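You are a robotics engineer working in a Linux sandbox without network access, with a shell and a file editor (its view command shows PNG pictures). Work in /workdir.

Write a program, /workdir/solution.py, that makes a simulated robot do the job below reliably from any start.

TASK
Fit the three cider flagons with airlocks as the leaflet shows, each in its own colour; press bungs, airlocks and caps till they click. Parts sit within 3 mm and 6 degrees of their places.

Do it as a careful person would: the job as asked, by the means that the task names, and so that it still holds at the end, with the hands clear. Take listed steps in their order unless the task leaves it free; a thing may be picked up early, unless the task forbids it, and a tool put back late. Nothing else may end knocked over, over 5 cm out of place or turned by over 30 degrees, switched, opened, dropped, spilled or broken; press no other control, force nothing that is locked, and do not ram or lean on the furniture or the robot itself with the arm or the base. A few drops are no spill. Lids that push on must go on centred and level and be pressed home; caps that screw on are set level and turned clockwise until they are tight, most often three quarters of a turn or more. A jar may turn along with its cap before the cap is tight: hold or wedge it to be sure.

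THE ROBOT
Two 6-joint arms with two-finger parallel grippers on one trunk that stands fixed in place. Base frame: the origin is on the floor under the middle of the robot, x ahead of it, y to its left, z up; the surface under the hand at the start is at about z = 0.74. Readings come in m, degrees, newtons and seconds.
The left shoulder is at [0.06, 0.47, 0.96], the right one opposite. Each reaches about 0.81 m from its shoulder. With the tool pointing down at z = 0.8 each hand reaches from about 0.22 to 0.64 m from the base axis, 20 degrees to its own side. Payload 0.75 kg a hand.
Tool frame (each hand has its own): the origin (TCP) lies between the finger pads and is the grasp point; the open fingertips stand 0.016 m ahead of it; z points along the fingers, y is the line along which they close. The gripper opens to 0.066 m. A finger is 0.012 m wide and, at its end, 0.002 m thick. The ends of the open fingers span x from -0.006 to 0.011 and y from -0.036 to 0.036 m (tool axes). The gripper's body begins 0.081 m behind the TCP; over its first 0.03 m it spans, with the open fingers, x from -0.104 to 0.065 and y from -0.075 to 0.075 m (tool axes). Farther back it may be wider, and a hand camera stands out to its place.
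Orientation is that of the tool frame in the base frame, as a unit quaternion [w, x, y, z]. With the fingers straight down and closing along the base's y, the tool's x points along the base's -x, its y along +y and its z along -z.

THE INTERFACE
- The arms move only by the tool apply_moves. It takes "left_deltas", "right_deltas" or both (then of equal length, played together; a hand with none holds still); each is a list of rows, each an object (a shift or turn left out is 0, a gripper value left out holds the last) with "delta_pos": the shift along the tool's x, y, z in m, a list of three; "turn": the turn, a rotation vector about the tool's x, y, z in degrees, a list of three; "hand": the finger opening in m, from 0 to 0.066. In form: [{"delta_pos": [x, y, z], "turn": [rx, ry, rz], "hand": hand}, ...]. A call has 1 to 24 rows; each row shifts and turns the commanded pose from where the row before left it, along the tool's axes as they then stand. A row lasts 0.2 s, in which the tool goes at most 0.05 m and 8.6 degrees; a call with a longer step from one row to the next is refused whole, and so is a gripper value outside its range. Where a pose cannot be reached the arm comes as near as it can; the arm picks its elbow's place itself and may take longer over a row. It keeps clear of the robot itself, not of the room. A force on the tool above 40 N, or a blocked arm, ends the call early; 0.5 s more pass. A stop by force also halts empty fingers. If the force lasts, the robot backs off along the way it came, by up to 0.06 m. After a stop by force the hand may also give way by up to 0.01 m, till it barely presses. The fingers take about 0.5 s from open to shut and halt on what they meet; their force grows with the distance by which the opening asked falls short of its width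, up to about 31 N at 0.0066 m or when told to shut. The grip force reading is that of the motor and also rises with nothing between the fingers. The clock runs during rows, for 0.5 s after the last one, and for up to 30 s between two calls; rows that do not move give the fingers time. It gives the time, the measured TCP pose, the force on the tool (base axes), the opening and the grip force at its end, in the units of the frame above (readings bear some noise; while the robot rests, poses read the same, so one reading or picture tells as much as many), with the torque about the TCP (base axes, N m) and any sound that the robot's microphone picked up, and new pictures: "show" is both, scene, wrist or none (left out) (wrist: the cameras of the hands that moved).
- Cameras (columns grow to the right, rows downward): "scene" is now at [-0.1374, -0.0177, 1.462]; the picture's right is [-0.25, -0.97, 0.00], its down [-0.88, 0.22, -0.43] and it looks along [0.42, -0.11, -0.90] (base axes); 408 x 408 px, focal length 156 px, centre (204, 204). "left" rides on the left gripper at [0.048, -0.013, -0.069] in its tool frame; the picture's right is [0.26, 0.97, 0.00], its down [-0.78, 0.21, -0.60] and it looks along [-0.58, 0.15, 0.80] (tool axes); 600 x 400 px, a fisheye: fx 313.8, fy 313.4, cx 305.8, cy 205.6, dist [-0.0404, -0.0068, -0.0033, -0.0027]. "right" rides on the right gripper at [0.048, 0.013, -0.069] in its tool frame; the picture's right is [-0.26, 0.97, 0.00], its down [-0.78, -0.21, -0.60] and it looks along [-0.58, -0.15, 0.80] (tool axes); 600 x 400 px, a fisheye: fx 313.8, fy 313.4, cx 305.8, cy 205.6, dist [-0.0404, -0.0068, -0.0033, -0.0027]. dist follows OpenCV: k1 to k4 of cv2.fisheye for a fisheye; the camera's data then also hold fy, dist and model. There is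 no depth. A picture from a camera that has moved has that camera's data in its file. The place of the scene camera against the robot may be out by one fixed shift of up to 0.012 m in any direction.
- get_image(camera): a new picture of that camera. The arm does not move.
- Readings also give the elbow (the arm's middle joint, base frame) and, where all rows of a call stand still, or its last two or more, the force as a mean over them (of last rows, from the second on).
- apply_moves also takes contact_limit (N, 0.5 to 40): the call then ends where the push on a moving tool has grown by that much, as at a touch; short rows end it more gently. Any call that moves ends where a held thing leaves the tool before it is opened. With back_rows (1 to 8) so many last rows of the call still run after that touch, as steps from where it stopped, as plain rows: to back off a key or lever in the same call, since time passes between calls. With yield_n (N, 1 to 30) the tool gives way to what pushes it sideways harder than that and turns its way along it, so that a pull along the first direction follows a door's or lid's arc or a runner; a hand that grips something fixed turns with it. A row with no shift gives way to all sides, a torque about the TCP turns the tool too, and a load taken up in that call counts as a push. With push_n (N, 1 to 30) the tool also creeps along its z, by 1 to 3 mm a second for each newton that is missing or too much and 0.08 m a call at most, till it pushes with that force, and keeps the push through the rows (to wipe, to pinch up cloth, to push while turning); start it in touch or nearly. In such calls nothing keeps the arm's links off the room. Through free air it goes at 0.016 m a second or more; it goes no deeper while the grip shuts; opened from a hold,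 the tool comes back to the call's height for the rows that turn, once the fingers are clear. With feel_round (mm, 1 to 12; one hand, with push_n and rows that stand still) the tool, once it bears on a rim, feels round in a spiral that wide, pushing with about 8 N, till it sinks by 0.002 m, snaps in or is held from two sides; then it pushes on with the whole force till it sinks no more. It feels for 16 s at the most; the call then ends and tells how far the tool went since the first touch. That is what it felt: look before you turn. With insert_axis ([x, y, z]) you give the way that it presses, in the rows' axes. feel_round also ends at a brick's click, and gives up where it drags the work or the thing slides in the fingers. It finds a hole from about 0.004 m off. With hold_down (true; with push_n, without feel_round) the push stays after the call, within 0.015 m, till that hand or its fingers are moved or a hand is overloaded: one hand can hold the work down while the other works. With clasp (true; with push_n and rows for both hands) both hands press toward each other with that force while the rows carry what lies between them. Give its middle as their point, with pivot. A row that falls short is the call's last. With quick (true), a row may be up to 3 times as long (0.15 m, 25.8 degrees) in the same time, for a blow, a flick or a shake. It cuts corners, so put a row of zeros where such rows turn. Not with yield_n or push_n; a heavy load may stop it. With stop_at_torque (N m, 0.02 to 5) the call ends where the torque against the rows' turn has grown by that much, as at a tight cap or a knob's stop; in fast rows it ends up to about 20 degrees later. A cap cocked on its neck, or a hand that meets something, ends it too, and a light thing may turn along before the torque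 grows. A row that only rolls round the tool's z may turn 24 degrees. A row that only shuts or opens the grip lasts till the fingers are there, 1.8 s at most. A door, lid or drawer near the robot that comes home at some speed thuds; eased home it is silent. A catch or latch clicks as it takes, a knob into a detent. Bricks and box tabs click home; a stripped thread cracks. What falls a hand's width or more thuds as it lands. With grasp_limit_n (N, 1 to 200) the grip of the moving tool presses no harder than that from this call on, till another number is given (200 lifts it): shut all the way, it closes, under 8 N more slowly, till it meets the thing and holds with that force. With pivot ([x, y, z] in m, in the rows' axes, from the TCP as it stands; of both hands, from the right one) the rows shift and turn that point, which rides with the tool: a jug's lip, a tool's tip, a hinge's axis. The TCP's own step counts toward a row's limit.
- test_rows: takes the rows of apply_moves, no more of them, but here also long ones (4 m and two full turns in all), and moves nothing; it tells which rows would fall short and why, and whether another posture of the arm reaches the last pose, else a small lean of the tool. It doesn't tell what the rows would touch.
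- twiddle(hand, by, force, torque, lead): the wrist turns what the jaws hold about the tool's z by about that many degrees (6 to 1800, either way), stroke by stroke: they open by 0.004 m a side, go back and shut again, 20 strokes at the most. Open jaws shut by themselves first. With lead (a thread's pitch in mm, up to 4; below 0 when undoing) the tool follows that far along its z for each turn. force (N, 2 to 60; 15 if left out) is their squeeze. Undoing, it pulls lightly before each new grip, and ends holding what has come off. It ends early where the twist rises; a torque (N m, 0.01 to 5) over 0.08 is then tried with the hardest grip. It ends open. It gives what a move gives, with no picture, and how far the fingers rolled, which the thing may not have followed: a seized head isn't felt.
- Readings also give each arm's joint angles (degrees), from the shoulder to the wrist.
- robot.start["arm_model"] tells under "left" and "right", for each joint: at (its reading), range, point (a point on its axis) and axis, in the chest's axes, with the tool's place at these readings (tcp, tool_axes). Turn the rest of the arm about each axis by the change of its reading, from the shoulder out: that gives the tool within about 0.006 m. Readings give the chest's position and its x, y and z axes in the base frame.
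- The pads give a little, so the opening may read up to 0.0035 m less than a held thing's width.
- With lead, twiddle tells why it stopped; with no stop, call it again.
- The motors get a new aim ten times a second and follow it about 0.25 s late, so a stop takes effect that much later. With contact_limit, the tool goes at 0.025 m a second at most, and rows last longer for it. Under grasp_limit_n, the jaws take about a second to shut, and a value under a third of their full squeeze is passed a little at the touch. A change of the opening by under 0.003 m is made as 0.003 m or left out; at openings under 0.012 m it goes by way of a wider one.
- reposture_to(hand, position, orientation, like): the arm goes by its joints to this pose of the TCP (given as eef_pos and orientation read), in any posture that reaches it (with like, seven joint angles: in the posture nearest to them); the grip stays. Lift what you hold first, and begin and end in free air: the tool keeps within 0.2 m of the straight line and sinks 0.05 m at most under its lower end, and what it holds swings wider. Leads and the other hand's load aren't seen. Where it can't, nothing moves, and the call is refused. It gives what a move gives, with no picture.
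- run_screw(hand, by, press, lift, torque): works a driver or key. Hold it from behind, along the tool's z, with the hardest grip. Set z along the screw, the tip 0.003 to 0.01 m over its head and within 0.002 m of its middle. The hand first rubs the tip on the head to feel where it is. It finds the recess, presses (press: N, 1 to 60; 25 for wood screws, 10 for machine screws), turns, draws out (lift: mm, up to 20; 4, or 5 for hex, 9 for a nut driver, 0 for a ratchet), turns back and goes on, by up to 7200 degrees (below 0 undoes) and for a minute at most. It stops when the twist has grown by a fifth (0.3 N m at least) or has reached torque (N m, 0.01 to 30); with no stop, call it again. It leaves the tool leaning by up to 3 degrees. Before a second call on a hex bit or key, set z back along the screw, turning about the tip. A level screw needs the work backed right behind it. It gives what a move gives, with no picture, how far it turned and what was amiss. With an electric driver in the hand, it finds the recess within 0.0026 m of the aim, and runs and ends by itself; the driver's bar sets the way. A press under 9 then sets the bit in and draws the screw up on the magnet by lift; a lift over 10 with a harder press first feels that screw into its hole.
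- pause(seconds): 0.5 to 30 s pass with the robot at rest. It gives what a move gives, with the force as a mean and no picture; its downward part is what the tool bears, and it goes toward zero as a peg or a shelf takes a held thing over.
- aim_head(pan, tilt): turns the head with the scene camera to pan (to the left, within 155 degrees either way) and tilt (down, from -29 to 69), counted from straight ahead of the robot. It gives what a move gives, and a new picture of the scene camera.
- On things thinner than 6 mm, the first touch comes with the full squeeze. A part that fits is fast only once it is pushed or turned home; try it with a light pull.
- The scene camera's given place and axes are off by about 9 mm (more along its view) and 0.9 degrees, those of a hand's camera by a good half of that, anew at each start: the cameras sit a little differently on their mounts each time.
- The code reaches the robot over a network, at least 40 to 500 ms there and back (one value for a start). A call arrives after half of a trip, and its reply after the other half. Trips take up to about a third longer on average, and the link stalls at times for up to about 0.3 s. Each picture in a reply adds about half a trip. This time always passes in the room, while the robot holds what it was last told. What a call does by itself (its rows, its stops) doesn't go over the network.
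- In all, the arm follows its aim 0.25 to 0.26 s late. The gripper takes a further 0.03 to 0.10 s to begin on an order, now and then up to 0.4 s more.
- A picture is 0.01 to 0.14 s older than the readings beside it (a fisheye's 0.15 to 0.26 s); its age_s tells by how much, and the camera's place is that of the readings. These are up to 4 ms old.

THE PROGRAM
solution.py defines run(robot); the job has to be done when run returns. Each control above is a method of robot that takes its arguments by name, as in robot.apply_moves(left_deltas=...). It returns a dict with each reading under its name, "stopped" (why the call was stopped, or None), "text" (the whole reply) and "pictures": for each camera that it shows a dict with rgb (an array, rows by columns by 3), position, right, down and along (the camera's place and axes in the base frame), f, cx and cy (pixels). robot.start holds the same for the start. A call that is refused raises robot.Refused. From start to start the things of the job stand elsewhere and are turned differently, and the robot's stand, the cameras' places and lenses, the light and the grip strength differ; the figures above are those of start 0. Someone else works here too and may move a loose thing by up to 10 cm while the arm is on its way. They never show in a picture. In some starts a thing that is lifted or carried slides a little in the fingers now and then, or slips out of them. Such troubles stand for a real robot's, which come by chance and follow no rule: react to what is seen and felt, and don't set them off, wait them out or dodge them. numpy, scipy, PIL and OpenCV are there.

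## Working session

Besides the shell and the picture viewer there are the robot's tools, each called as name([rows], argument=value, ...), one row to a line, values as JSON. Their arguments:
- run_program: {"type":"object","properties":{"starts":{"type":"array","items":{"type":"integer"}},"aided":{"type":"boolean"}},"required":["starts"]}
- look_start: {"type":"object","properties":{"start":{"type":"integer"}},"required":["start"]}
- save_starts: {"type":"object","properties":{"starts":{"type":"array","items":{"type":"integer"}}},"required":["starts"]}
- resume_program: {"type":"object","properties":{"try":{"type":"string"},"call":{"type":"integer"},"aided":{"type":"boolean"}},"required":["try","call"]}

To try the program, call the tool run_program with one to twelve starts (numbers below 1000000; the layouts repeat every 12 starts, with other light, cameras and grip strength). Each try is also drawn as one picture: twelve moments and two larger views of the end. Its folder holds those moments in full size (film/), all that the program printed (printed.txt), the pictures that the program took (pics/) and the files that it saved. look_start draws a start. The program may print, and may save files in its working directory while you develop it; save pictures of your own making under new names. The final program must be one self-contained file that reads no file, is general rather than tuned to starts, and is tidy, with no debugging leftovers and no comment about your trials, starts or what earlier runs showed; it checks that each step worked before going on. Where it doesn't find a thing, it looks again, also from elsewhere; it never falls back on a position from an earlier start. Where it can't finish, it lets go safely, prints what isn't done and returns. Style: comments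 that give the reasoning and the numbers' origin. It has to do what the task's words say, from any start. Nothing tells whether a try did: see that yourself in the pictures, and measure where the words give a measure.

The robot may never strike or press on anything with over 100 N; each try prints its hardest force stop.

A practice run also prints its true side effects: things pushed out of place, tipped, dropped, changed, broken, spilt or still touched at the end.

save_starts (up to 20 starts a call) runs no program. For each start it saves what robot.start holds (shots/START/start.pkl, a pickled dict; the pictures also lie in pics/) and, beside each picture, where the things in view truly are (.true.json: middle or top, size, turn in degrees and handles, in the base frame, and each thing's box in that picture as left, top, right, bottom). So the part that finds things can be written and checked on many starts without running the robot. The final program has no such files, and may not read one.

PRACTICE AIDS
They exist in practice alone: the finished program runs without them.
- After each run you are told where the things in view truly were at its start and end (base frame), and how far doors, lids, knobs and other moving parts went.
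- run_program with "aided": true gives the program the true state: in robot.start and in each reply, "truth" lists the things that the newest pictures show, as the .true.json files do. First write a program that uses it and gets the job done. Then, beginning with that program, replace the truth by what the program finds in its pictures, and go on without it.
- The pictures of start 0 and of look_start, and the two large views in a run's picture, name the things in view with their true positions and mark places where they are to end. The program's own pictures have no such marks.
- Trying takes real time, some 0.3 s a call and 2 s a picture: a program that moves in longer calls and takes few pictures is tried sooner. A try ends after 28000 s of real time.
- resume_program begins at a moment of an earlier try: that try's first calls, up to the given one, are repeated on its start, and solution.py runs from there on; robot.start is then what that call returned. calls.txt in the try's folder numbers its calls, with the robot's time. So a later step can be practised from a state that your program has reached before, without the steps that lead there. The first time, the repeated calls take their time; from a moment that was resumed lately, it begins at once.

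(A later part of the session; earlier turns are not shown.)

```bash
cd /workdir; wc -l src/*; cat src/00_head.py src/10_arm.py
```

```text
   75 src/00_head.py
  192 src/10_arm.py
   93 src/20_shapes.py
  218 src/30_view.py
  246 src/40_find.py
  418 src/50_plan.py
  560 src/60_job.py
 1802 total
import contextlib
import copy
import itertools
from collections import namedtuple

import cv2
import numpy as np
from scipy.spatial import ConvexHull
from scipy.spatial.transform import Rotation

MM = 0.001
UP = np.array([0.0, 0.0, 1.0])
TABLE = 0.74


def unit(v):
    return v / np.maximum(np.linalg.norm(v, axis=-1, keepdims=True), 1e-12)


def norm(v):
    return np.linalg.norm(v, axis=-1)


def ramp(x, zero, one):
    return np.clip((x - zero) / (one - zero), 0, 1)


def wrap(deg):
    return (deg + 180.0) % 360.0 - 180.0


def spin(axis, deg):
    """Rotation(s) about the base axis 0, 1 or 2; deg may be an array."""
    a = np.radians(np.asarray(deg, float))
    i, j = (axis + 1) % 3, (axis + 2) % 3
    R = np.zeros(a.shape + (3, 3))
    R[..., axis, axis] = 1
    R[..., i, i] = R[..., j, j] = np.cos(a)
    R[..., j, i] = np.sin(a)
    R[..., i, j] = -np.sin(a)
    return R


def turn_by(rotvec):
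    return Rotation.from_rotvec(rotvec).as_matrix()


def turn_of(R):
    return Rotation.from_matrix(R).as_rotvec()


def angle(a, b):
    return np.degrees(np.arccos(np.clip(np.sum(unit(a) * unit(b), -1), -1, 1)))


def heading(deg):
    return spin(2, deg)[..., 0]


def bearing(v):
    return np.degrees(np.arctan2(v[..., 1], v[..., 0]))


def frame_of(axis):
    """Any axes whose z is the given one."""
    z = unit(axis)
    x = unit(np.cross([0.0, 1.0, 0.0] if abs(z[1]) < 0.8 else [1.0, 0.0, 0.0], z))
    return np.column_stack([x, np.cross(z, x), z])


def attitude(yaw, lean):
    """Tool axes with a level closing line: fingers down, then leaning toward the heading yaw.
    With a positive lean the hand camera is on the under side."""
    return spin(2, yaw) @ spin(1, -np.asarray(lean, float)) @ np.diag([-1.0, 1.0, -1.0])


# ---------------------------------------------------------------- the arms
# Link lengths as robot.start["arm_model"] gives them.
UPPER = np.array([0.06, 0.0, 0.3])
FORE, HAND = 0.3, 0.1997
LOW = np.array([-172, -100, 20, -172, 8, -173])
HIGH = np.array([172, 69.5, 170, 172, 123, 173])
# Degrees that each joint gives per N m, from pressing on the table.
GIVE = np.array([0.2, 0.22, 0.22, 0.48, 0.48, 0.48])


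class Setback(Exception):
    """Something went otherwise than planned; the job goes on after a fresh look."""


def links(shoulder, q):
    """Elbow, wrist, TCP, tool axes and the six joint axes for joint angles q (..., 6)."""
    R1 = spin(2, q[..., 0])
    R2 = R1 @ spin(1, q[..., 1])
    R3 = R2 @ spin(1, q[..., 2] - 90)
    R4 = R3 @ spin(0, q[..., 3])
    R5 = R4 @ spin(1, q[..., 4])
    R6 = R5 @ spin(0, q[..., 5])
    elbow = shoulder + R2 @ UPPER
    wrist = elbow + FORE * R3[..., 0]
    axes = np.stack([R1[..., 2], R1[..., 1], R1[..., 1], R3[..., 0], R4[..., 1], R5[..., 0]], -2)
    return elbow, wrist, wrist + HAND * R6[..., 0], R6 @ spin(1, 90), axes


def joints_for(shoulder, p, R, flip=1):
    """Closed-form inverse of links, elbow up; NaN where the wrist is out of reach."""
    w = p - HAND * R[..., 2] - shoulder
    d, upper = norm(w), norm(UPPER)
    crook = np.degrees(np.arctan2(UPPER[0], UPPER[2]))
    with np.errstate(invalid='ignore'):
        rise = np.arctan2(w[..., 2], norm(w[..., :2])) + np.arccos((upper**2 + d * d - FORE**2) / (2 * upper * d))
        bend = np.pi - np.arccos((upper**2 + FORE**2 - d * d) / (2 * upper * FORE))
    q1, q2, q3 = bearing(w), 90 - np.degrees(rise) - crook, np.degrees(bend) + crook
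    M = np.swapaxes(spin(2, q1) @ spin(1, q2 + q3 - 90), -1, -2) @ R @ spin(1, -90)
    wrist = [np.arctan2(flip * M[..., 1, 0], -flip * M[..., 2, 0]), flip * np.arccos(np.clip(M[..., 0, 0], -1, 1)),
             np.arctan2(flip * M[..., 0, 1], flip * M[..., 0, 2])]
    return np.stack([q1, q2, q3] + [np.degrees(a) for a in wrist], -1)


class Arm:
    """One arm, steered by its joints: the rows are differences along a joint path."""

    def __init__(self, link, name):
        self.link, self.name = link, name
        self.side = 1 if name == 'right' else -1
        self.shoulder = np.array([0.06, -0.47 * self.side, 0.96])
        self.error = np.zeros(12)   # joint zeros (rad), then shift (m) and turn (rad) of the stand
        camera, (tcp, R) = link.state['pictures'][name], self.pose()
        self.lens = R.T @ (camera['position'] - tcp)
        self.lens_axes = turn_by(turn_of(R.T @ np.column_stack([camera[k] for k in ('right', 'down', 'along')])))
        self.aim, self.adrift = self.q, True
        self.slack = np.zeros((2, 6))

    def read(self, what):
        return self.link.state[self.name + '_' + what]

    @property
    def q(self):
        """The joint readings (steps of 0.1 degrees), sharpened by the finer TCP reading."""
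        a = self.read('joint angles')
        q = np.array([self.side * a[0], a[1], a[3], self.side * a[4], a[5], self.side * a[6]], float)
        J = self.jacobian(q)[:3]
        miss = np.array(self.read('eef_pos')) - links(self.shoulder, q)[2]
        return q + np.degrees(J.T @ np.linalg.solve(J @ J.T + 0.03**2 * np.eye(3), miss))

    def jacobian(self, q, point=None):
        elbow, wrist, tcp, _, axes = links(self.shoulder, q)
        centres = np.array([self.shoulder, self.shoulder, elbow, wrist, wrist, wrist])
        return np.vstack([np.cross(axes, (tcp if point is None else point) - centres).T, axes.T])

    def frame(self, q=None):
        """Elbow, wrist, TCP and tool axes where they truly are, by the calibration."""
        q = self.q if q is None else q
        elbow, wrist, tcp, R, _ = links(np.zeros(3), q + np.degrees(self.error[:6]))
        B, at = turn_by(self.error[9:]), self.shoulder + self.error[6:9]
        return elbow @ B.T + at, wrist @ B.T + at, tcp @ B.T + at, B @ R

    def pose(self, q=None):
        return self.frame(q)[2:]

    def solve(self, p, R, flip=1):
        B, at = turn_by(self.error[9:]), self.shoulder + self.error[6:9]
        return joints_for(np.zeros(3), (p - at) @ B, B.T @ R, flip) - np.degrees(self.error[:6])

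    def lag(self, q):
        """Reading minus aim at rest, after a joint has gone forward (row 0) or back (row 1).
        Friction holds each joint within this band; the shoulder's widens with the reach."""
        reach = norm(links(self.shoulder, q)[1][:2] - self.shoulder[:2])
        return np.array([[-0.15, 0.1, -0.15, -0.15, -0.05, -0.2],
                         [0.15, 0.8 + 3.6 * reach, 0.75, 0.15, 0.5, 0.2]]) + self.slack

    def rows(self, path, stride=0.04):
        rows = []
        for goal in path:
            start = self.aim
            tcp, R = links(self.shoulder, np.linspace(start, goal, 9))[2:4]
            swing = np.degrees(norm(turn_of(np.swapaxes(R[:-1], 1, 2) @ R[1:]))).max()
            count = int(8 * max(norm(np.diff(tcp, axis=0)).max() / stride, swing / 7.5,
                                np.abs(goal - start).max() / 8 / 9)) + 1
            tcp, R = links(self.shoulder, np.linspace(start, goal, count + 1))[2:4]
            for i in range(count):
                rows.append({'delta_pos': (R[i].T @ (tcp[i + 1] - tcp[i])).tolist(),
                             'turn': np.degrees(turn_of(R[i].T @ R[i + 1])).tolist()})
            self.aim = np.array(goal, float)
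        return rows

    def play(self, rows, **options):
        """The rows, 24 to a call. Whatever cuts a call short also resets the commanded pose."""
        for i in range(0, len(rows), 24):
            reply = self.link.call('apply_moves', **{self.name + '_deltas': rows[i:i + 24]}, **options)
            if reply['stopped'] or 'out of reach' in reply['text']:
                self.aim, self.adrift = self.q, True
            if reply['stopped']:
                raise Setback(reply['stopped'])
        return reply

    def sync(self):
        """Rows are relative. In free air, one absolute move to where the arm is makes its aim known."""
        if self.adrift:
            q = self.q - self.lag(self.q).mean(0)
            tcp, R = links(self.shoulder, q)[2:4]
            x, y, z, w = Rotation.from_matrix(R).as_quat().tolist()
            like = [self.side * q[0], q[1], 0, q[2], self.side * q[3], q[4], self.side * q[5]]
            with contextlib.suppress(self.link.robot.Refused):
                self.link.call('reposture_to', hand=self.name, position=tcp.tolist(), orientation=[w, x, y, z],
                               like=[float(a) for a in like])
                self.aim, self.adrift = q, False

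    def bend(self, force):
        """How far each joint's aim has to lead for the TCP to push with this force (N)."""
        return GIVE * (self.jacobian(self.q)[:3].T @ force)

    def follow(self, path, stride=0.04, load=np.zeros(3)):
        """Go through these joint readings. A moving joint's aim leads by its friction; a joint
        that is to stay is aimed at the middle of its band, where the aim's jitter can't stir it."""
        at, aims = self.q, []
        for goal in path:
            band = self.lag(goal)
            way = np.where(np.abs(goal - at) > 0.05, np.sign(goal - at), 0)
            aims.append(goal - band.mean(0) - way * (band[0] - band[1]) / 2 + self.bend(load))
            at = np.where(way != 0, goal, at)
        self.play(self.rows(aims, stride) + [{}])
        miss = self.q - at
        if not self.adrift and np.abs(miss).max() < 1 and not load.any():
            self.slack += 0.15 * miss * np.array([way > 0, way < 0])

    def go(self, places, R, load=np.zeros(3)):
        """Take the TCP slowly through these places; gives by how much it misses the last."""
        path = self.solve(np.reshape(places, (-1, 3)), R)
        if not ((path >= LOW) & (path <= HIGH)).all():
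            raise Setback('a place is out of reach')
        self.follow(path, 0.02, load)
        return self.pose()[0] - np.reshape(places, (-1, 3))[-1]

    def settle(self, places, R, within=0.8 * MM):
        """Each move ends some tenths of a millimetre off by chance, so the last is made again if need be."""
        miss = self.go(places, R)
        for _ in range(4):
            if norm(miss) > within:
                miss = self.go(np.reshape(places, (-1, 3))[-1], R)
        return miss

    def push(self, force):
        self.play(self.rows([self.aim + self.bend(force)]) + [{}, {}])

    @property
    def force(self):
        return np.array(self.link.state.get(self.name + '_mean force', self.read('ft_force')))

    def grip(self, width, limit=200):
        self.play([{'hand': float(width)}, {}], grasp_limit_n=limit)
        return self.read('width')

    def look(self):
        return View(self, self.play([{}], show='wrist')['pictures'][self.name])


class Link:
    """The robot, with its newest readings and the number of clicks heard."""

    def __init__(self, robot):
        self.robot, self.state, self.clicks = robot, robot.start, 0

    def call(self, name, **arguments):
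        self.state = getattr(self.robot, name)(**arguments)
        self.clicks += any(word in str(self.state.get('heard')) for word in ('snap', 'click', 'pop'))
        return self.state
```

```bash
cd /workdir; cat src/50_plan.py
```

```text
# ---------------------------------------------------------------- planning
# Per kind, in the leaflet's order (mm): its middle above the mouth when home, how far above home it
# first meets what it goes onto, how far above home it is let go, and its grips. A grip is a place on
# the part's axis, how far the fingertips reach past it (short of the table and of what the part goes
# onto) and the width there. Only the first grip will do for fitting; the others are for fetching.
Kind = namedtuple('Kind', 'seat meets release grips')
KINDS = {name: Kind(*(np.array(value) * MM for value in row)) for name, row in {
    'ring': (-22, 28, 4, [(2, 3.5, 56)]),
    'bung': (-1, 14, 4, [(6.5, 4, 36)]),
    'airlock': (29, 18, 2, [(16, 8, 34), (26, 6, 34), (-25, 5, 8.6)]),
    'bell': (52, 34, 8, [(14, 5, 22)]),
    'cap': (68, 8, 1, [(2, 6, 41)])}.items()}
STEPS = list(KINDS)
# What has to click is pressed from above, as it slides in the fingers first: the height of its top
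# over its middle, and the fingers' opening, which for a bung straddles the hole.
PRESS = {'bung': (13 * MM, 20 * MM), 'airlock': (31 * MM, 0.0), 'cap': (11.5 * MM, 14 * MM)}
TIP, PAD = 18 * MM, 2.5 * MM            # where the fingertips bear along z, and the pads' middle along x
TIGHT, ROOMY = 1 * MM, 25 * MM          # clearance for a slow, watched move and for a fast one
ROLLS, BETAS = np.arange(-180, 180, 7.5), np.arange(-180, 180, 5.0)
END, BOARD = 0.169, 0.012               # the carrier's end boards: their place along the row, their thickness

# A hold is the TCP and the tool's axes in the part's own frame, with the width between the pads.
Hold = namedtuple('Hold', 'tcp R span')
# A stance is where a hand is to stand, and the way from there into free air.
Stance = namedtuple('Stance', 'arm tcp R hold way cost')
Leg = namedtuple('Leg', 'take site give cost')
# What stands on the table is made of blocks: a rectangle of half sides a and b, grown by a radius,
# up to a top. With a slope, a shrinks with the height.
Block = namedtuple('Block', 'xy yaw a b radius top slope', defaults=(0.0,))


def holds_for(grips):
    """Holds across the part's axis, with the fingers at every angle to that axis."""
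    return [Hold(station * UP - R @ [PAD, 0, TIP - overlap], R, span)
            for station, overlap, span in grips for R in attitude(0, BETAS)]


def opening(span):
    return min(1.15 * span + 7 * MM, 0.066)


def box_skin(*ranges):
    axes = [np.linspace(low, high, int((high - low) / 20 + 1.7)) for low, high in ranges]
    return [[*p, 3] for p in itertools.product(*axes) if any(c in r for c, r in zip(p, ranges))]


# The hand as balls (x, y, z, radius), measured in pictures taken by the other hand: the fingers'
# rail, the fisheye camera, the bracket on the other side, and the wrist.
BODY = np.array(box_skin((-50, 30), (-78, 78), (-110, -73)) + box_skin((35, 65), (-30, 30), (-97, -70))
                + box_skin((-120, -50), (-45, 45), (-140, -81)) + [[0, 0, z, 53] for z in (-135, -165, -200)]) * MM


def hand_balls(width, kind=None, hold=None):
    """The hand, with its fingers and the part between them as balls of no radius."""
    points = []
    for z in np.array([18, 14, 9, 3, -5, -15, -25, -35, -45, -55, -65]) * MM:
        x0, x1, y0, y1 = (np.interp(-z, -FINGER[:, 0], FINGER[:, i]) for i in range(1, 5))
        points += [[x, side * (width / 2 + y), z] for side in (-1, 1)
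                   for x, y in ((x0, y0), (x1, y0), (x0, y1), (x1, y1), ((x0 + x1) / 2, y1))]
    if kind:
        rim = corners_of(kind)[ConvexHull(corners_of(kind)).vertices]
        skin = np.concatenate([r * heading(np.arange(0, 360, 30)) + z * UP for r, z in rim])
        points += list((skin - hold.tcp) @ hold.R)
    return np.r_[np.c_[points, np.zeros(len(points))], BODY]


def beside(block, x, y, z=TABLE):
    """The level distance from a block's side, below zero within it."""
    u, v = np.abs(spin(2, -block.yaw)[:2, :2] @ [x - block.xy[0], y - block.xy[1]])
    u, v = u - block.a + block.slope * (z - TABLE), v - block.b
    return np.hypot(u.clip(0), v.clip(0)) + np.maximum(u, v).clip(None, 0) - block.radius


def room(arm, q, balls, blocks):
    """Clearance, up to 2 * ROOMY, of the hand and forearm at each row of joint angles. The table's
    height is known best, and fingers have to come close to it: their first millimetres count fourfold."""
    least = np.full(len(q), -np.inf)
    able = np.flatnonzero(((q >= LOW) & (q <= HIGH)).all(1))
    if len(able):
        elbow, wrist, tcp, R = arm.frame(q[able])
        forearm = wrist[:, None] + np.linspace(0.1, 1, 7)[:, None] * (elbow - wrist)[:, None]
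        points = np.concatenate([tcp[:, None] + balls[:, :3] @ np.swapaxes(R, 1, 2), forearm], 1)
        radius = np.r_[balls[:, 3], [0.04] * 7]
        gap = np.minimum(points[..., 2] - TABLE - radius, 2 * ROOMY)
        gap = np.where(radius > 0, gap, np.maximum(gap, np.minimum(4 * gap, 0.015)))
        # The bracket can swing into the forearm, which is 0.035 m in radius.
        bracket, line = points[:, np.flatnonzero(balls[:, 0] < -0.11)] - wrist[:, None], unit(elbow - wrist)[:, None]
        folded = norm(bracket - (bracket * line).sum(2).clip(0)[..., None] * line).min(1) < 0.045
        live = np.flatnonzero(~folded & (gap.min(1) > -0.01))
        x, y, z = np.moveaxis(points[live], 2, 0).reshape(3, -1)
        near, radius = gap[live].ravel(), np.tile(radius, len(live))
        for block in blocks:
            size = np.hypot(block.a, block.b) + block.radius + 4 * ROOMY
            i = np.flatnonzero(z - radius < block.top + 2 * ROOMY)
            i = i[(np.abs(x[i] - block.xy[0]) < size) & (np.abs(y[i] - block.xy[1]) < size)]
            if len(i):
                aside, above = beside(block, x[i], y[i], z[i]), z[i] - block.top
                away = np.hypot(aside.clip(0), above.clip(0)) + np.maximum(aside, above).clip(None, 0)
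                near[i] = np.minimum(near[i], away - radius[i])
        least[able[live]] = near.reshape(-1, points.shape[1]).min(1)
    return least


def strain(q):
    """The cost of a posture: a stretched elbow, a straight wrist and near stops leave no way to correct."""
    stops = np.minimum(HIGH - q, q - LOW)
    cost = 2 * ramp(q[..., 2], 45, 22) ** 2 + 3 * ramp(q[..., 4], 45, 15) ** 2 + (q[..., 5] / 300) ** 2
    cost = cost + 2 * (ramp(stops / [1, 0.5, 1, 1.5, 1, 1.5], 15, 0) ** 2).sum(-1)
    return np.where((q[..., 4] > 15) & (stops > [2, 1.5, 2, 6, 2, 6]).all(-1), cost, np.inf)


def squeeze(gap):
    return np.where(gap >= TIGHT, 11 * ramp(gap, 16 * MM, TIGHT) ** 2, np.inf)


class Site:
    """A pose of a part, with the cost of every way to have it in a hand there: by arm, hold and roll
    about the part's axis. rise is how far the hand has to come straight down; bias is a cost per hold."""

    def __init__(self, arms, kind, holds, pos, axis, blocks, rise=0.0, bias=0.0):
        self.arms, self.kind, self.holds, self.pos, self.axis = arms, kind, holds, pos, axis
        self.blocks, self.rise, self.ways = blocks, rise, {}
        turned, (tcp, R, spans) = frame_of(axis) @ spin(2, ROLLS), (np.array(column) for column in zip(*holds))
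        self.R, self.tcp = turned @ R[:, None], pos + np.einsum('rij,hj->hri', turned, tcp)
        down, slant = -self.R[..., 2, 2], np.abs(self.R[..., 2, 1])
        self.cost = np.repeat([np.where((down > -0.3) & (slant < 0.8), 5 * slant ** 2, np.inf) + np.c_[bias]], len(arms), 0)
        for (arm, cost), span in itertools.product(zip(arms, self.cost), np.unique(spans)):
            i = np.nonzero(np.isfinite(cost) & (spans == span)[:, None])
            q = arm.solve(self.tcp[i], self.R[i])
            effort = np.maximum(strain(q), strain(arm.solve(self.tcp[i] + rise * UP, self.R[i])))
            able = np.isfinite(effort)
            effort[able] += squeeze(room(arm, q[able], hand_balls(opening(span)), blocks))
            cost[i] += effort

    def stance(self, a, h):
        """The best stance for this arm and hold, or None if its way out made it dearer than it seemed."""
        r = self.cost[a, h].argmin()
        arm, tcp, R, hold = self.arms[a], self.tcp[h, r], self.R[h, r], self.holds[h]
        if (a, h, r) not in self.ways:
            self.ways[a, h, r], extra = way_out(arm, tcp, R, hand_balls(opening(hold.span), self.kind, hold), self.blocks, self.rise)
            self.cost[a, h, r] += extra
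            if extra > 0.3:
                return None
        return Stance(arm, tcp, R, hold, self.ways[a, h, r], self.cost[a, h, r])

    def best(self):
        while np.isfinite(self.cost).any():
            stance = self.stance(*np.unravel_index(self.cost.argmin(), self.cost.shape)[:2])
            if stance:
                return stance
        return None


def way_out(arm, tcp, R, balls, blocks, rise):
    """Shifts of the TCP, a centimetre apart, that lead into free air with the hand's axes kept: first
    straight up by rise, or else between the fingers' planes, then wherever there is most room.
    Also gives what it costs that the way is tighter than its start."""
    way = [z * UP for z in np.linspace(0, rise, int(np.ceil(rise / 0.01)) + 1)]
    ways = unit(np.array(list(itertools.product((-1, -0.4, 0, 0.4, 1), (-1, -0.4, 0, 0.4, 1), (0.6,)))))
    between = -spin(1, np.arange(-90, 91, 15.0))[..., 2] @ R.T
    liked = unit(0.3 * UP - R[:, 2])
    first = least = max(room(arm, arm.solve(tcp + max(rise, 4 * MM) * UP, R)[None], balls, blocks)[0], 0)
    while len(way) < 32:
        moves = ways if rise or len(way) > 2 else between[between[:, 2] > 0.4]
        q = arm.solve(tcp + way[-1] + 0.01 * moves, R)
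        gap = np.where(q[:, 4] > 12, room(arm, q, balls, blocks), -np.inf)
        if not (gap >= min(TIGHT, first - MM)).any():
            break
        stretch = ramp(np.nan_to_num(q[:, 2]), 40, 20)
        best = np.argmax(np.minimum(gap, ROOMY) + 0.008 * moves @ liked + 0.003 * moves[:, 2] - 0.02 * stretch ** 2)
        way.append(way[-1] + 0.01 * moves[best])
        least = min(least, gap[best])
        if gap[best] >= ROOMY and norm(way[-1]) > max(rise + 0.025, 0.055):
            return np.array(way), float(squeeze(max(least, TIGHT)) - squeeze(max(first, TIGHT)))
    return None, np.inf


def first_leg(sites, direct=True):
    """The first leg of the cheapest chain of moves from sites[0] to sites[1], by way of at most two
    of the other sites. Each move costs 2 on top of its two stances."""
    table = np.array([s.cost.min(2).ravel() for s in sites])
    while True:
        moves = np.array([2 + (row + table).min(1) for row in table])
        moves[1] = np.inf
        moves[0, 1] = moves[0, 1] if direct else np.inf
        np.fill_diagonal(moves, 0)
        moves[:, 0] = np.inf
        totals = moves[0][:, None] + moves + moves[:, 1]
        if not np.isfinite(totals.min()):
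            return None
        chain = list(dict.fromkeys([0, *np.unravel_index(totals.argmin(), totals.shape), 1]))
        stances = [sites[i].stance(*np.unravel_index((table[u] + table[v]).argmin(), sites[0].cost.shape[:2]))
                   for u, v in zip(chain, chain[1:]) for i in (u, v)]
        if all(stances):
            return Leg(stances[0], sites[chain[1]], stances[1], totals.min())
        table[chain] = [sites[i].cost.min(2).ravel() for i in chain]


def route(arm, start, goal, balls, blocks):
    """A joint path in free air: straight if that is clear, else by postures above its two ends."""
    ends = room(arm, np.array([start, goal]), balls, blocks)

    def above(q):
        tcp, R = arm.pose(q)
        inward = unit((arm.shoulder - tcp) * [1, 1, 0])
        lifted = [arm.solve(tcp + up * UP + back * inward, R) for up in (0.05, 0.11, 0.2) for back in (0, 0.06, 0.14)]
        return [q] + [v for v in lifted if np.isfinite(strain(v))] + [np.r_[q[0], -15, 70, q[3], min(q[4], 80), q[5]]]

    def clear(a, b):
        if (id(a), id(b)) not in known:
            q = np.linspace(a, b, int(np.abs(b - a).max() / 1.5) + 2)
            tcp = arm.pose(q)[0]
            # Near an end that is itself tight, the room has only to grow from there.
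            need = np.minimum.reduce([np.full(len(q), ROOMY)] + [
                gap - 2 * MM + 0.2 * norm(tcp - arm.pose(end)[0]) for gap, end in zip(ends.clip(-0.01), (start, goal))])
            known[id(a), id(b)] = (room(arm, q, balls, blocks) >= need).all()
        return known[id(a), id(b)]

    known, middle = {}, np.r_[(start[0] + goal[0]) / 2, -15, 70, 0, 60, (start[5] + goal[5]) / 2]
    paths = [[start, u, *via, v, goal] for u, v, via in itertools.product(above(start), above(goal), ([], [middle]))]
    paths.sort(key=lambda p: (np.abs(np.diff(p, axis=0)) * [2, 2, 2, 1, 1, 1]).max(1).sum())
    for path in paths:
        if all(a is b or clear(a, b) for a, b in zip(path, path[1:])):
            return [b for a, b in zip(path, path[1:]) if a is not b]
    return None


class Part:
    """pos is None while it isn't known where the part is; flagon is the one that it has gone onto."""

    def __init__(self, kind, colour):
        self.kind, self.colour, self.name = kind, colour, colour + ' ' + kind
        self.pos, self.last, self.axis, self.flagon, self.clicked, self.home = None, None, UP, None, False, False

    def put(self, pos, axis):
        """On the table, a part is at one of its rests."""
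        if pos[2] < TABLE + 0.05:
            tilt = min(RESTS[self.kind], key=lambda t: abs(t - angle(axis, UP)))
            axis = spin(2, bearing(axis) * (tilt % 180 != 0)) @ spin(1, tilt) @ UP
            pos = np.r_[pos[:2], TABLE + underside(self.kind, axis)]
        self.pos, self.axis = pos, axis

    def lose(self):
        self.last, self.pos, self.flagon = self.pos, None, None

    def body(self):
        return pieces_of(self.kind, self.colour), self.pos, frame_of(self.axis)

    def block(self):
        radius, half = corners_of(self.kind).max(0)
        top = self.pos[2] + underside(self.kind, -self.axis)
        if abs(self.axis[2]) > 0.95:
            return Block(self.pos, 0, 0, 0, radius, top)
        return Block(self.pos, bearing(self.axis), half - radius / 3, radius * 2 / 3, radius / 3, top)


class World:
    """What is where. The flagons are numbered along the row's y, from the robot's right."""

    def __init__(self, arms):
        self.arms, self.row, self.axes, self.colours, self.bare, self.kept = arms, None, np.eye(3), None, None, []
        self.fixtures = [Block(arm.shoulder, 0, 0, 0, 0.09, 0.98) for arm in arms]
        self.parts = [Part(kind, 'white' if kind == 'bell' else colour) for kind in STEPS for colour in COLOURS]

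    def mouth(self, k):
        return self.row + (k - 1) * PITCH * self.axes[:, 1]

    def seat(self, k, kind):
        return self.mouth(k) + KINDS[kind].seat * UP

    def loose(self, but=None):
        return [p for p in self.parts if p.pos is not None and p.flagon is None and p is not but]

    def set_row(self, mouth, yaw, k=1):
        self.axes = spin(2, yaw)
        self.row = np.r_[mouth[:2], MOUTH] - (k - 1) * PITCH * self.axes[:, 1]

    def body(self, k=1, but=None):
        """The three flagons, with what has gone onto them, as one rigid body about mouth k. Rings and
        bells have millimetres of play and would pull a fit aside, so they only hide things."""
        pieces = [Piece(SOLIDS['flagon'], 'brown', np.array([0, (i - k) * PITCH, 0])) for i in range(3)]
        for p in self.parts:
            if p.flagon is not None and p is not but:
                paint = p.colour if p.kind in PRESS else None
                pieces += pieces_of(p.kind, paint, np.array([0, (p.flagon - k) * PITCH, KINDS[p.kind].seat]))
        return pieces, self.mouth(k), self.axes

    def carrier(self):
        return Block(self.row, bearing(self.axes[:, 0]), 0.058, END + BOARD / 2, 0, TABLE + 0.038)

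    def blocks(self, but=None, target=None, upto=None, ends=(-1, 1)):
        """All that is in the way. upto counts that step as done on all flagons. The tower that is the
        target is taken lower, since the fingers are meant to come close to its top."""
        blocks = self.fixtures + [p.block() for p in self.loose(but)] + [self.carrier()]
        blocks += [self.carrier()._replace(xy=self.board(end), b=BOARD / 2, top=TABLE + 0.06) for end in ends]
        for k in range(3):
            kinds = {p.kind for p in self.parts if p.flagon == k and p is not but}
            kinds |= set(STEPS[:STEPS.index(upto) + (k != target)] if upto else [])
            tower = [(0.018, 0.0)] + [corners_of(kind).max(0) + [0, KINDS[kind].seat] for kind in kinds]
            tower = [(r, top - 0.03 * (k == target)) for r, top in tower] + [(0.045, -0.055), (0.04, -0.044), (0.03, -0.035)]
            blocks += [Block(self.mouth(k), 0, 0, 0, r, MOUTH + top) for r, top in tower]
        return blocks

    def pick_site(self, part, upto=None):
        """Taking a part up, from the table or from a flagon on which it has come to sit wrongly."""
        holds = holds_for(KINDS[part.kind].grips)
        under = next((k for k in range(3) if norm((part.pos - self.mouth(k))[:2]) < 0.03), None)
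        return Site(self.arms, part.kind, holds, part.pos, part.axis, self.blocks(part, under, upto),
                    0.0 if under is None else KINDS[part.kind].meets + 0.01, 1.0 * (np.arange(len(holds)) >= len(BETAS)))

    def press_site(self, part):
        """Standing on a part's top with the fingertips, on their lower edge where the hand leans."""
        top, width = PRESS[part.kind]
        leans = np.array([-40, -30, -20, -10, 10, 15, 20, 25, 30, 40, 50])
        holds = [Hold(top * UP - attitude(0, lean) @ [FINGER[0, 1 + (lean > 0)], 0, TIP], attitude(0, lean), width) for lean in leans]
        return Site(self.arms, None, holds, self.seat(part.flagon, part.kind), UP, self.blocks(target=part.flagon),
                    0.01, ((leans - 12) / 22) ** 2)

    def seat_site(self, part, k, holds, arms, upto=None):
        """Going onto a flagon. The camera sees both the part and its goal best with the fingers about
        10 degrees from the axis, or with them across the axis and the camera on top."""
        size = KINDS[part.kind]
        beta = [np.degrees(np.arctan2(-h.R[2, 0], -h.R[2, 2])) for h in holds]
        bias = np.interp(beta, (-110, -90, -65, -45, -25, -5, 10, 25, 45, 60, 90), (3, 0.6, 0.6, 1.5, 3, 0.5, 0, 0.3, 2, 6, 12))
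        bias[[(h.tcp + h.R[:, 2] * TIP)[2] < size.grips[0, 0] - 0.018 for h in holds]] = np.inf
        return Site(arms, part.kind, holds, self.seat(k, part.kind) + size.release * UP, UP, self.blocks(part, k, upto),
                    size.meets - size.release + 12 * MM, bias)

    def rest_sites(self, part, holds, arms, near, upto=None):
        """Free places on the table to put the part down on: some that both arms reach, some near one."""
        xy = np.stack(np.mgrid[0.24:0.62:0.01, -0.7:0.7:0.01], -1).reshape(-1, 2)
        blocks = self.blocks(part, upto=upto)
        gap = np.minimum.reduce([beside(b, *xy.T) - 0.15 * (b.top - TABLE) for b in blocks + self.kept]) - norm(corners_of(part.kind)).max()
        reach = np.array([norm(xy - arm.shoulder[:2]) for arm in self.arms])
        merit = np.where((gap > 0.008) & self.bare(xy) & (reach.min(0) > 0.27),
                         gap.clip(None, 0.04) - 0.1 * norm(xy - near[:2]), -np.inf)
        upset = part.kind != 'airlock' and part.axis[2] < -0.5
        axes = list(heading(np.arange(0, 360, 30))) if part.kind == 'airlock' or upset else []
        axes += [UP] * (part.kind != 'airlock')
        sites = []
        for far in [reach.max(0), *reach] * (1 if len(axes) > 1 else 3):
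            i = np.argmax(merit - 0.4 * (far - 0.5).clip(0))
            if np.isfinite(merit[i]):
                sites += [Site(arms, part.kind, holds, np.r_[xy[i], TABLE + underside(part.kind, axis)], axis, blocks) for axis in axes]
            merit[norm(xy - xy[i]) < 0.05] = -np.inf
        return sites

    def plan(self, part, k, early=False):
        """The next leg of a part's way onto flagon k. early asks for a leg to a place on the table
        from which it can be fitted when its turn has come."""
        sites, upto = [self.pick_site(part)], part.kind if early else None
        sites.append(self.seat_site(part, k, sites[0].holds, self.arms, upto))
        leg = None if early else first_leg(sites)
        if (leg is None or leg.cost > 7) and sites[0].best():
            leg = first_leg(sites + self.rest_sites(part, sites[0].holds, self.arms, self.mouth(k), upto), not early)
        return leg

    def vantages(self, point):
        """Arms and postures that have this point 0.24 m away, in the part of the picture above the fingers."""
        for arm in sorted(self.arms, key=lambda a: norm(a.shoulder - point)):
            for twist in (0, 70, -70):
                R = attitude(bearing(point - arm.shoulder) + twist, [0, 10, -15, 20, 30, 40])
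                q = arm.solve(point - R @ (arm.lens + 0.24 * heading(105)[[0, 2, 1]]), R)
                good = (strain(q) < 2) & (room(arm, q, hand_balls(0.066), self.blocks()) > ROOMY)
                if good.any():
                    yield arm, q[good.argmax()]

    def trouble(self, part, upto=None):
        """The cost of the easiest way to take a part up."""
        stance = self.pick_site(part, upto).best()
        return stance.cost if stance else 40.0

    def swung(self, end, pull):
        """The world with one end of the carrier swung toward the robot, about its other end."""
        world, pivot = copy.copy(self), self.row - end * END * self.axes[:, 1]
        turn = spin(2, np.degrees(end * pull / (2 * END)))
        world.row, world.axes = pivot + turn @ (self.row - pivot), turn @ self.axes
        return world

    def board(self, end):
        """The middle of an end board, 8 mm below its top."""
        return self.row * [1, 1, 0] + self.axes @ [0, end * END, TABLE + 0.052]

    def handle(self, end, pull):
        """The stance for pinching that end's board which holds good all through the swing. A grip
        that would slide off the board soon if it slid is dearer."""
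        stations = np.array([-0.04, -0.02, 0.02, 0.04])
        holds, bias = holds_for([(x, 7 * MM, BOARD + 6 * MM) for x in stations]), 1 - 25 * np.sign(pull) * stations
        before, after = (Site(self.arms, None, holds, w.board(end), w.axes[:, 0], w.blocks(ends=[-end]), 0.0, bias.repeat(len(BETAS)))
                         for w in (self, self.swung(end, pull)))
        before.cost = np.maximum(before.cost, after.cost) + np.where(np.abs(before.R[..., 2, 1]) > 0.3, np.inf, 0)
        return before.best()

    def swept(self, worlds):
        """The loose parts that the carrier would touch in any of these worlds."""
        return [p for p in self.loose() if min(beside(w.carrier(), *(p.pos + s * p.axis * corners_of(p.kind)[:, 1].max())[:2, None])[0]
                                               for w in worlds for s in (-1, 1)) < corners_of(p.kind)[:, 0].max() + 6 * MM
                and (p.pos - self.row) @ self.axes[:, 0] < 0]

    def swings_for(self, stuck):
        """Swings of the carrier's ends that give the hand room at parts behind it, and the parts that
        have to be cleared away first. A swing costs 4 with its undoing, a part to clear 3."""
        best = (sum(map(self.trouble, stuck)), [], [])
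        for pulls in sorted(itertools.product((0, 0.045, 0.07, 0.095), repeat=2), key=sum)[1:]:
            swings, worlds = [(end, pull) for end, pull in zip((-1, 1), pulls) if pull], [self]
            for swing in swings:
                worlds.append(worlds[-1].swung(*swing))
            clear = self.swept(worlds[1:])
            for world in worlds[1:]:
                world.parts = [p for p in self.parts if p not in clear]
            cost = 4 * len(swings) + 3 * len(clear) + 15 * sum(pulls)
            if cost < best[0]:
                cost += sum(worlds[-1].trouble(p) for p in stuck)
                if cost < best[0] and all(w.swung(end, -pull).handle(end, pull) for w, (end, pull) in zip(worlds[1:], swings)):
                    best = (cost, swings, clear)
        return best[1:]
```

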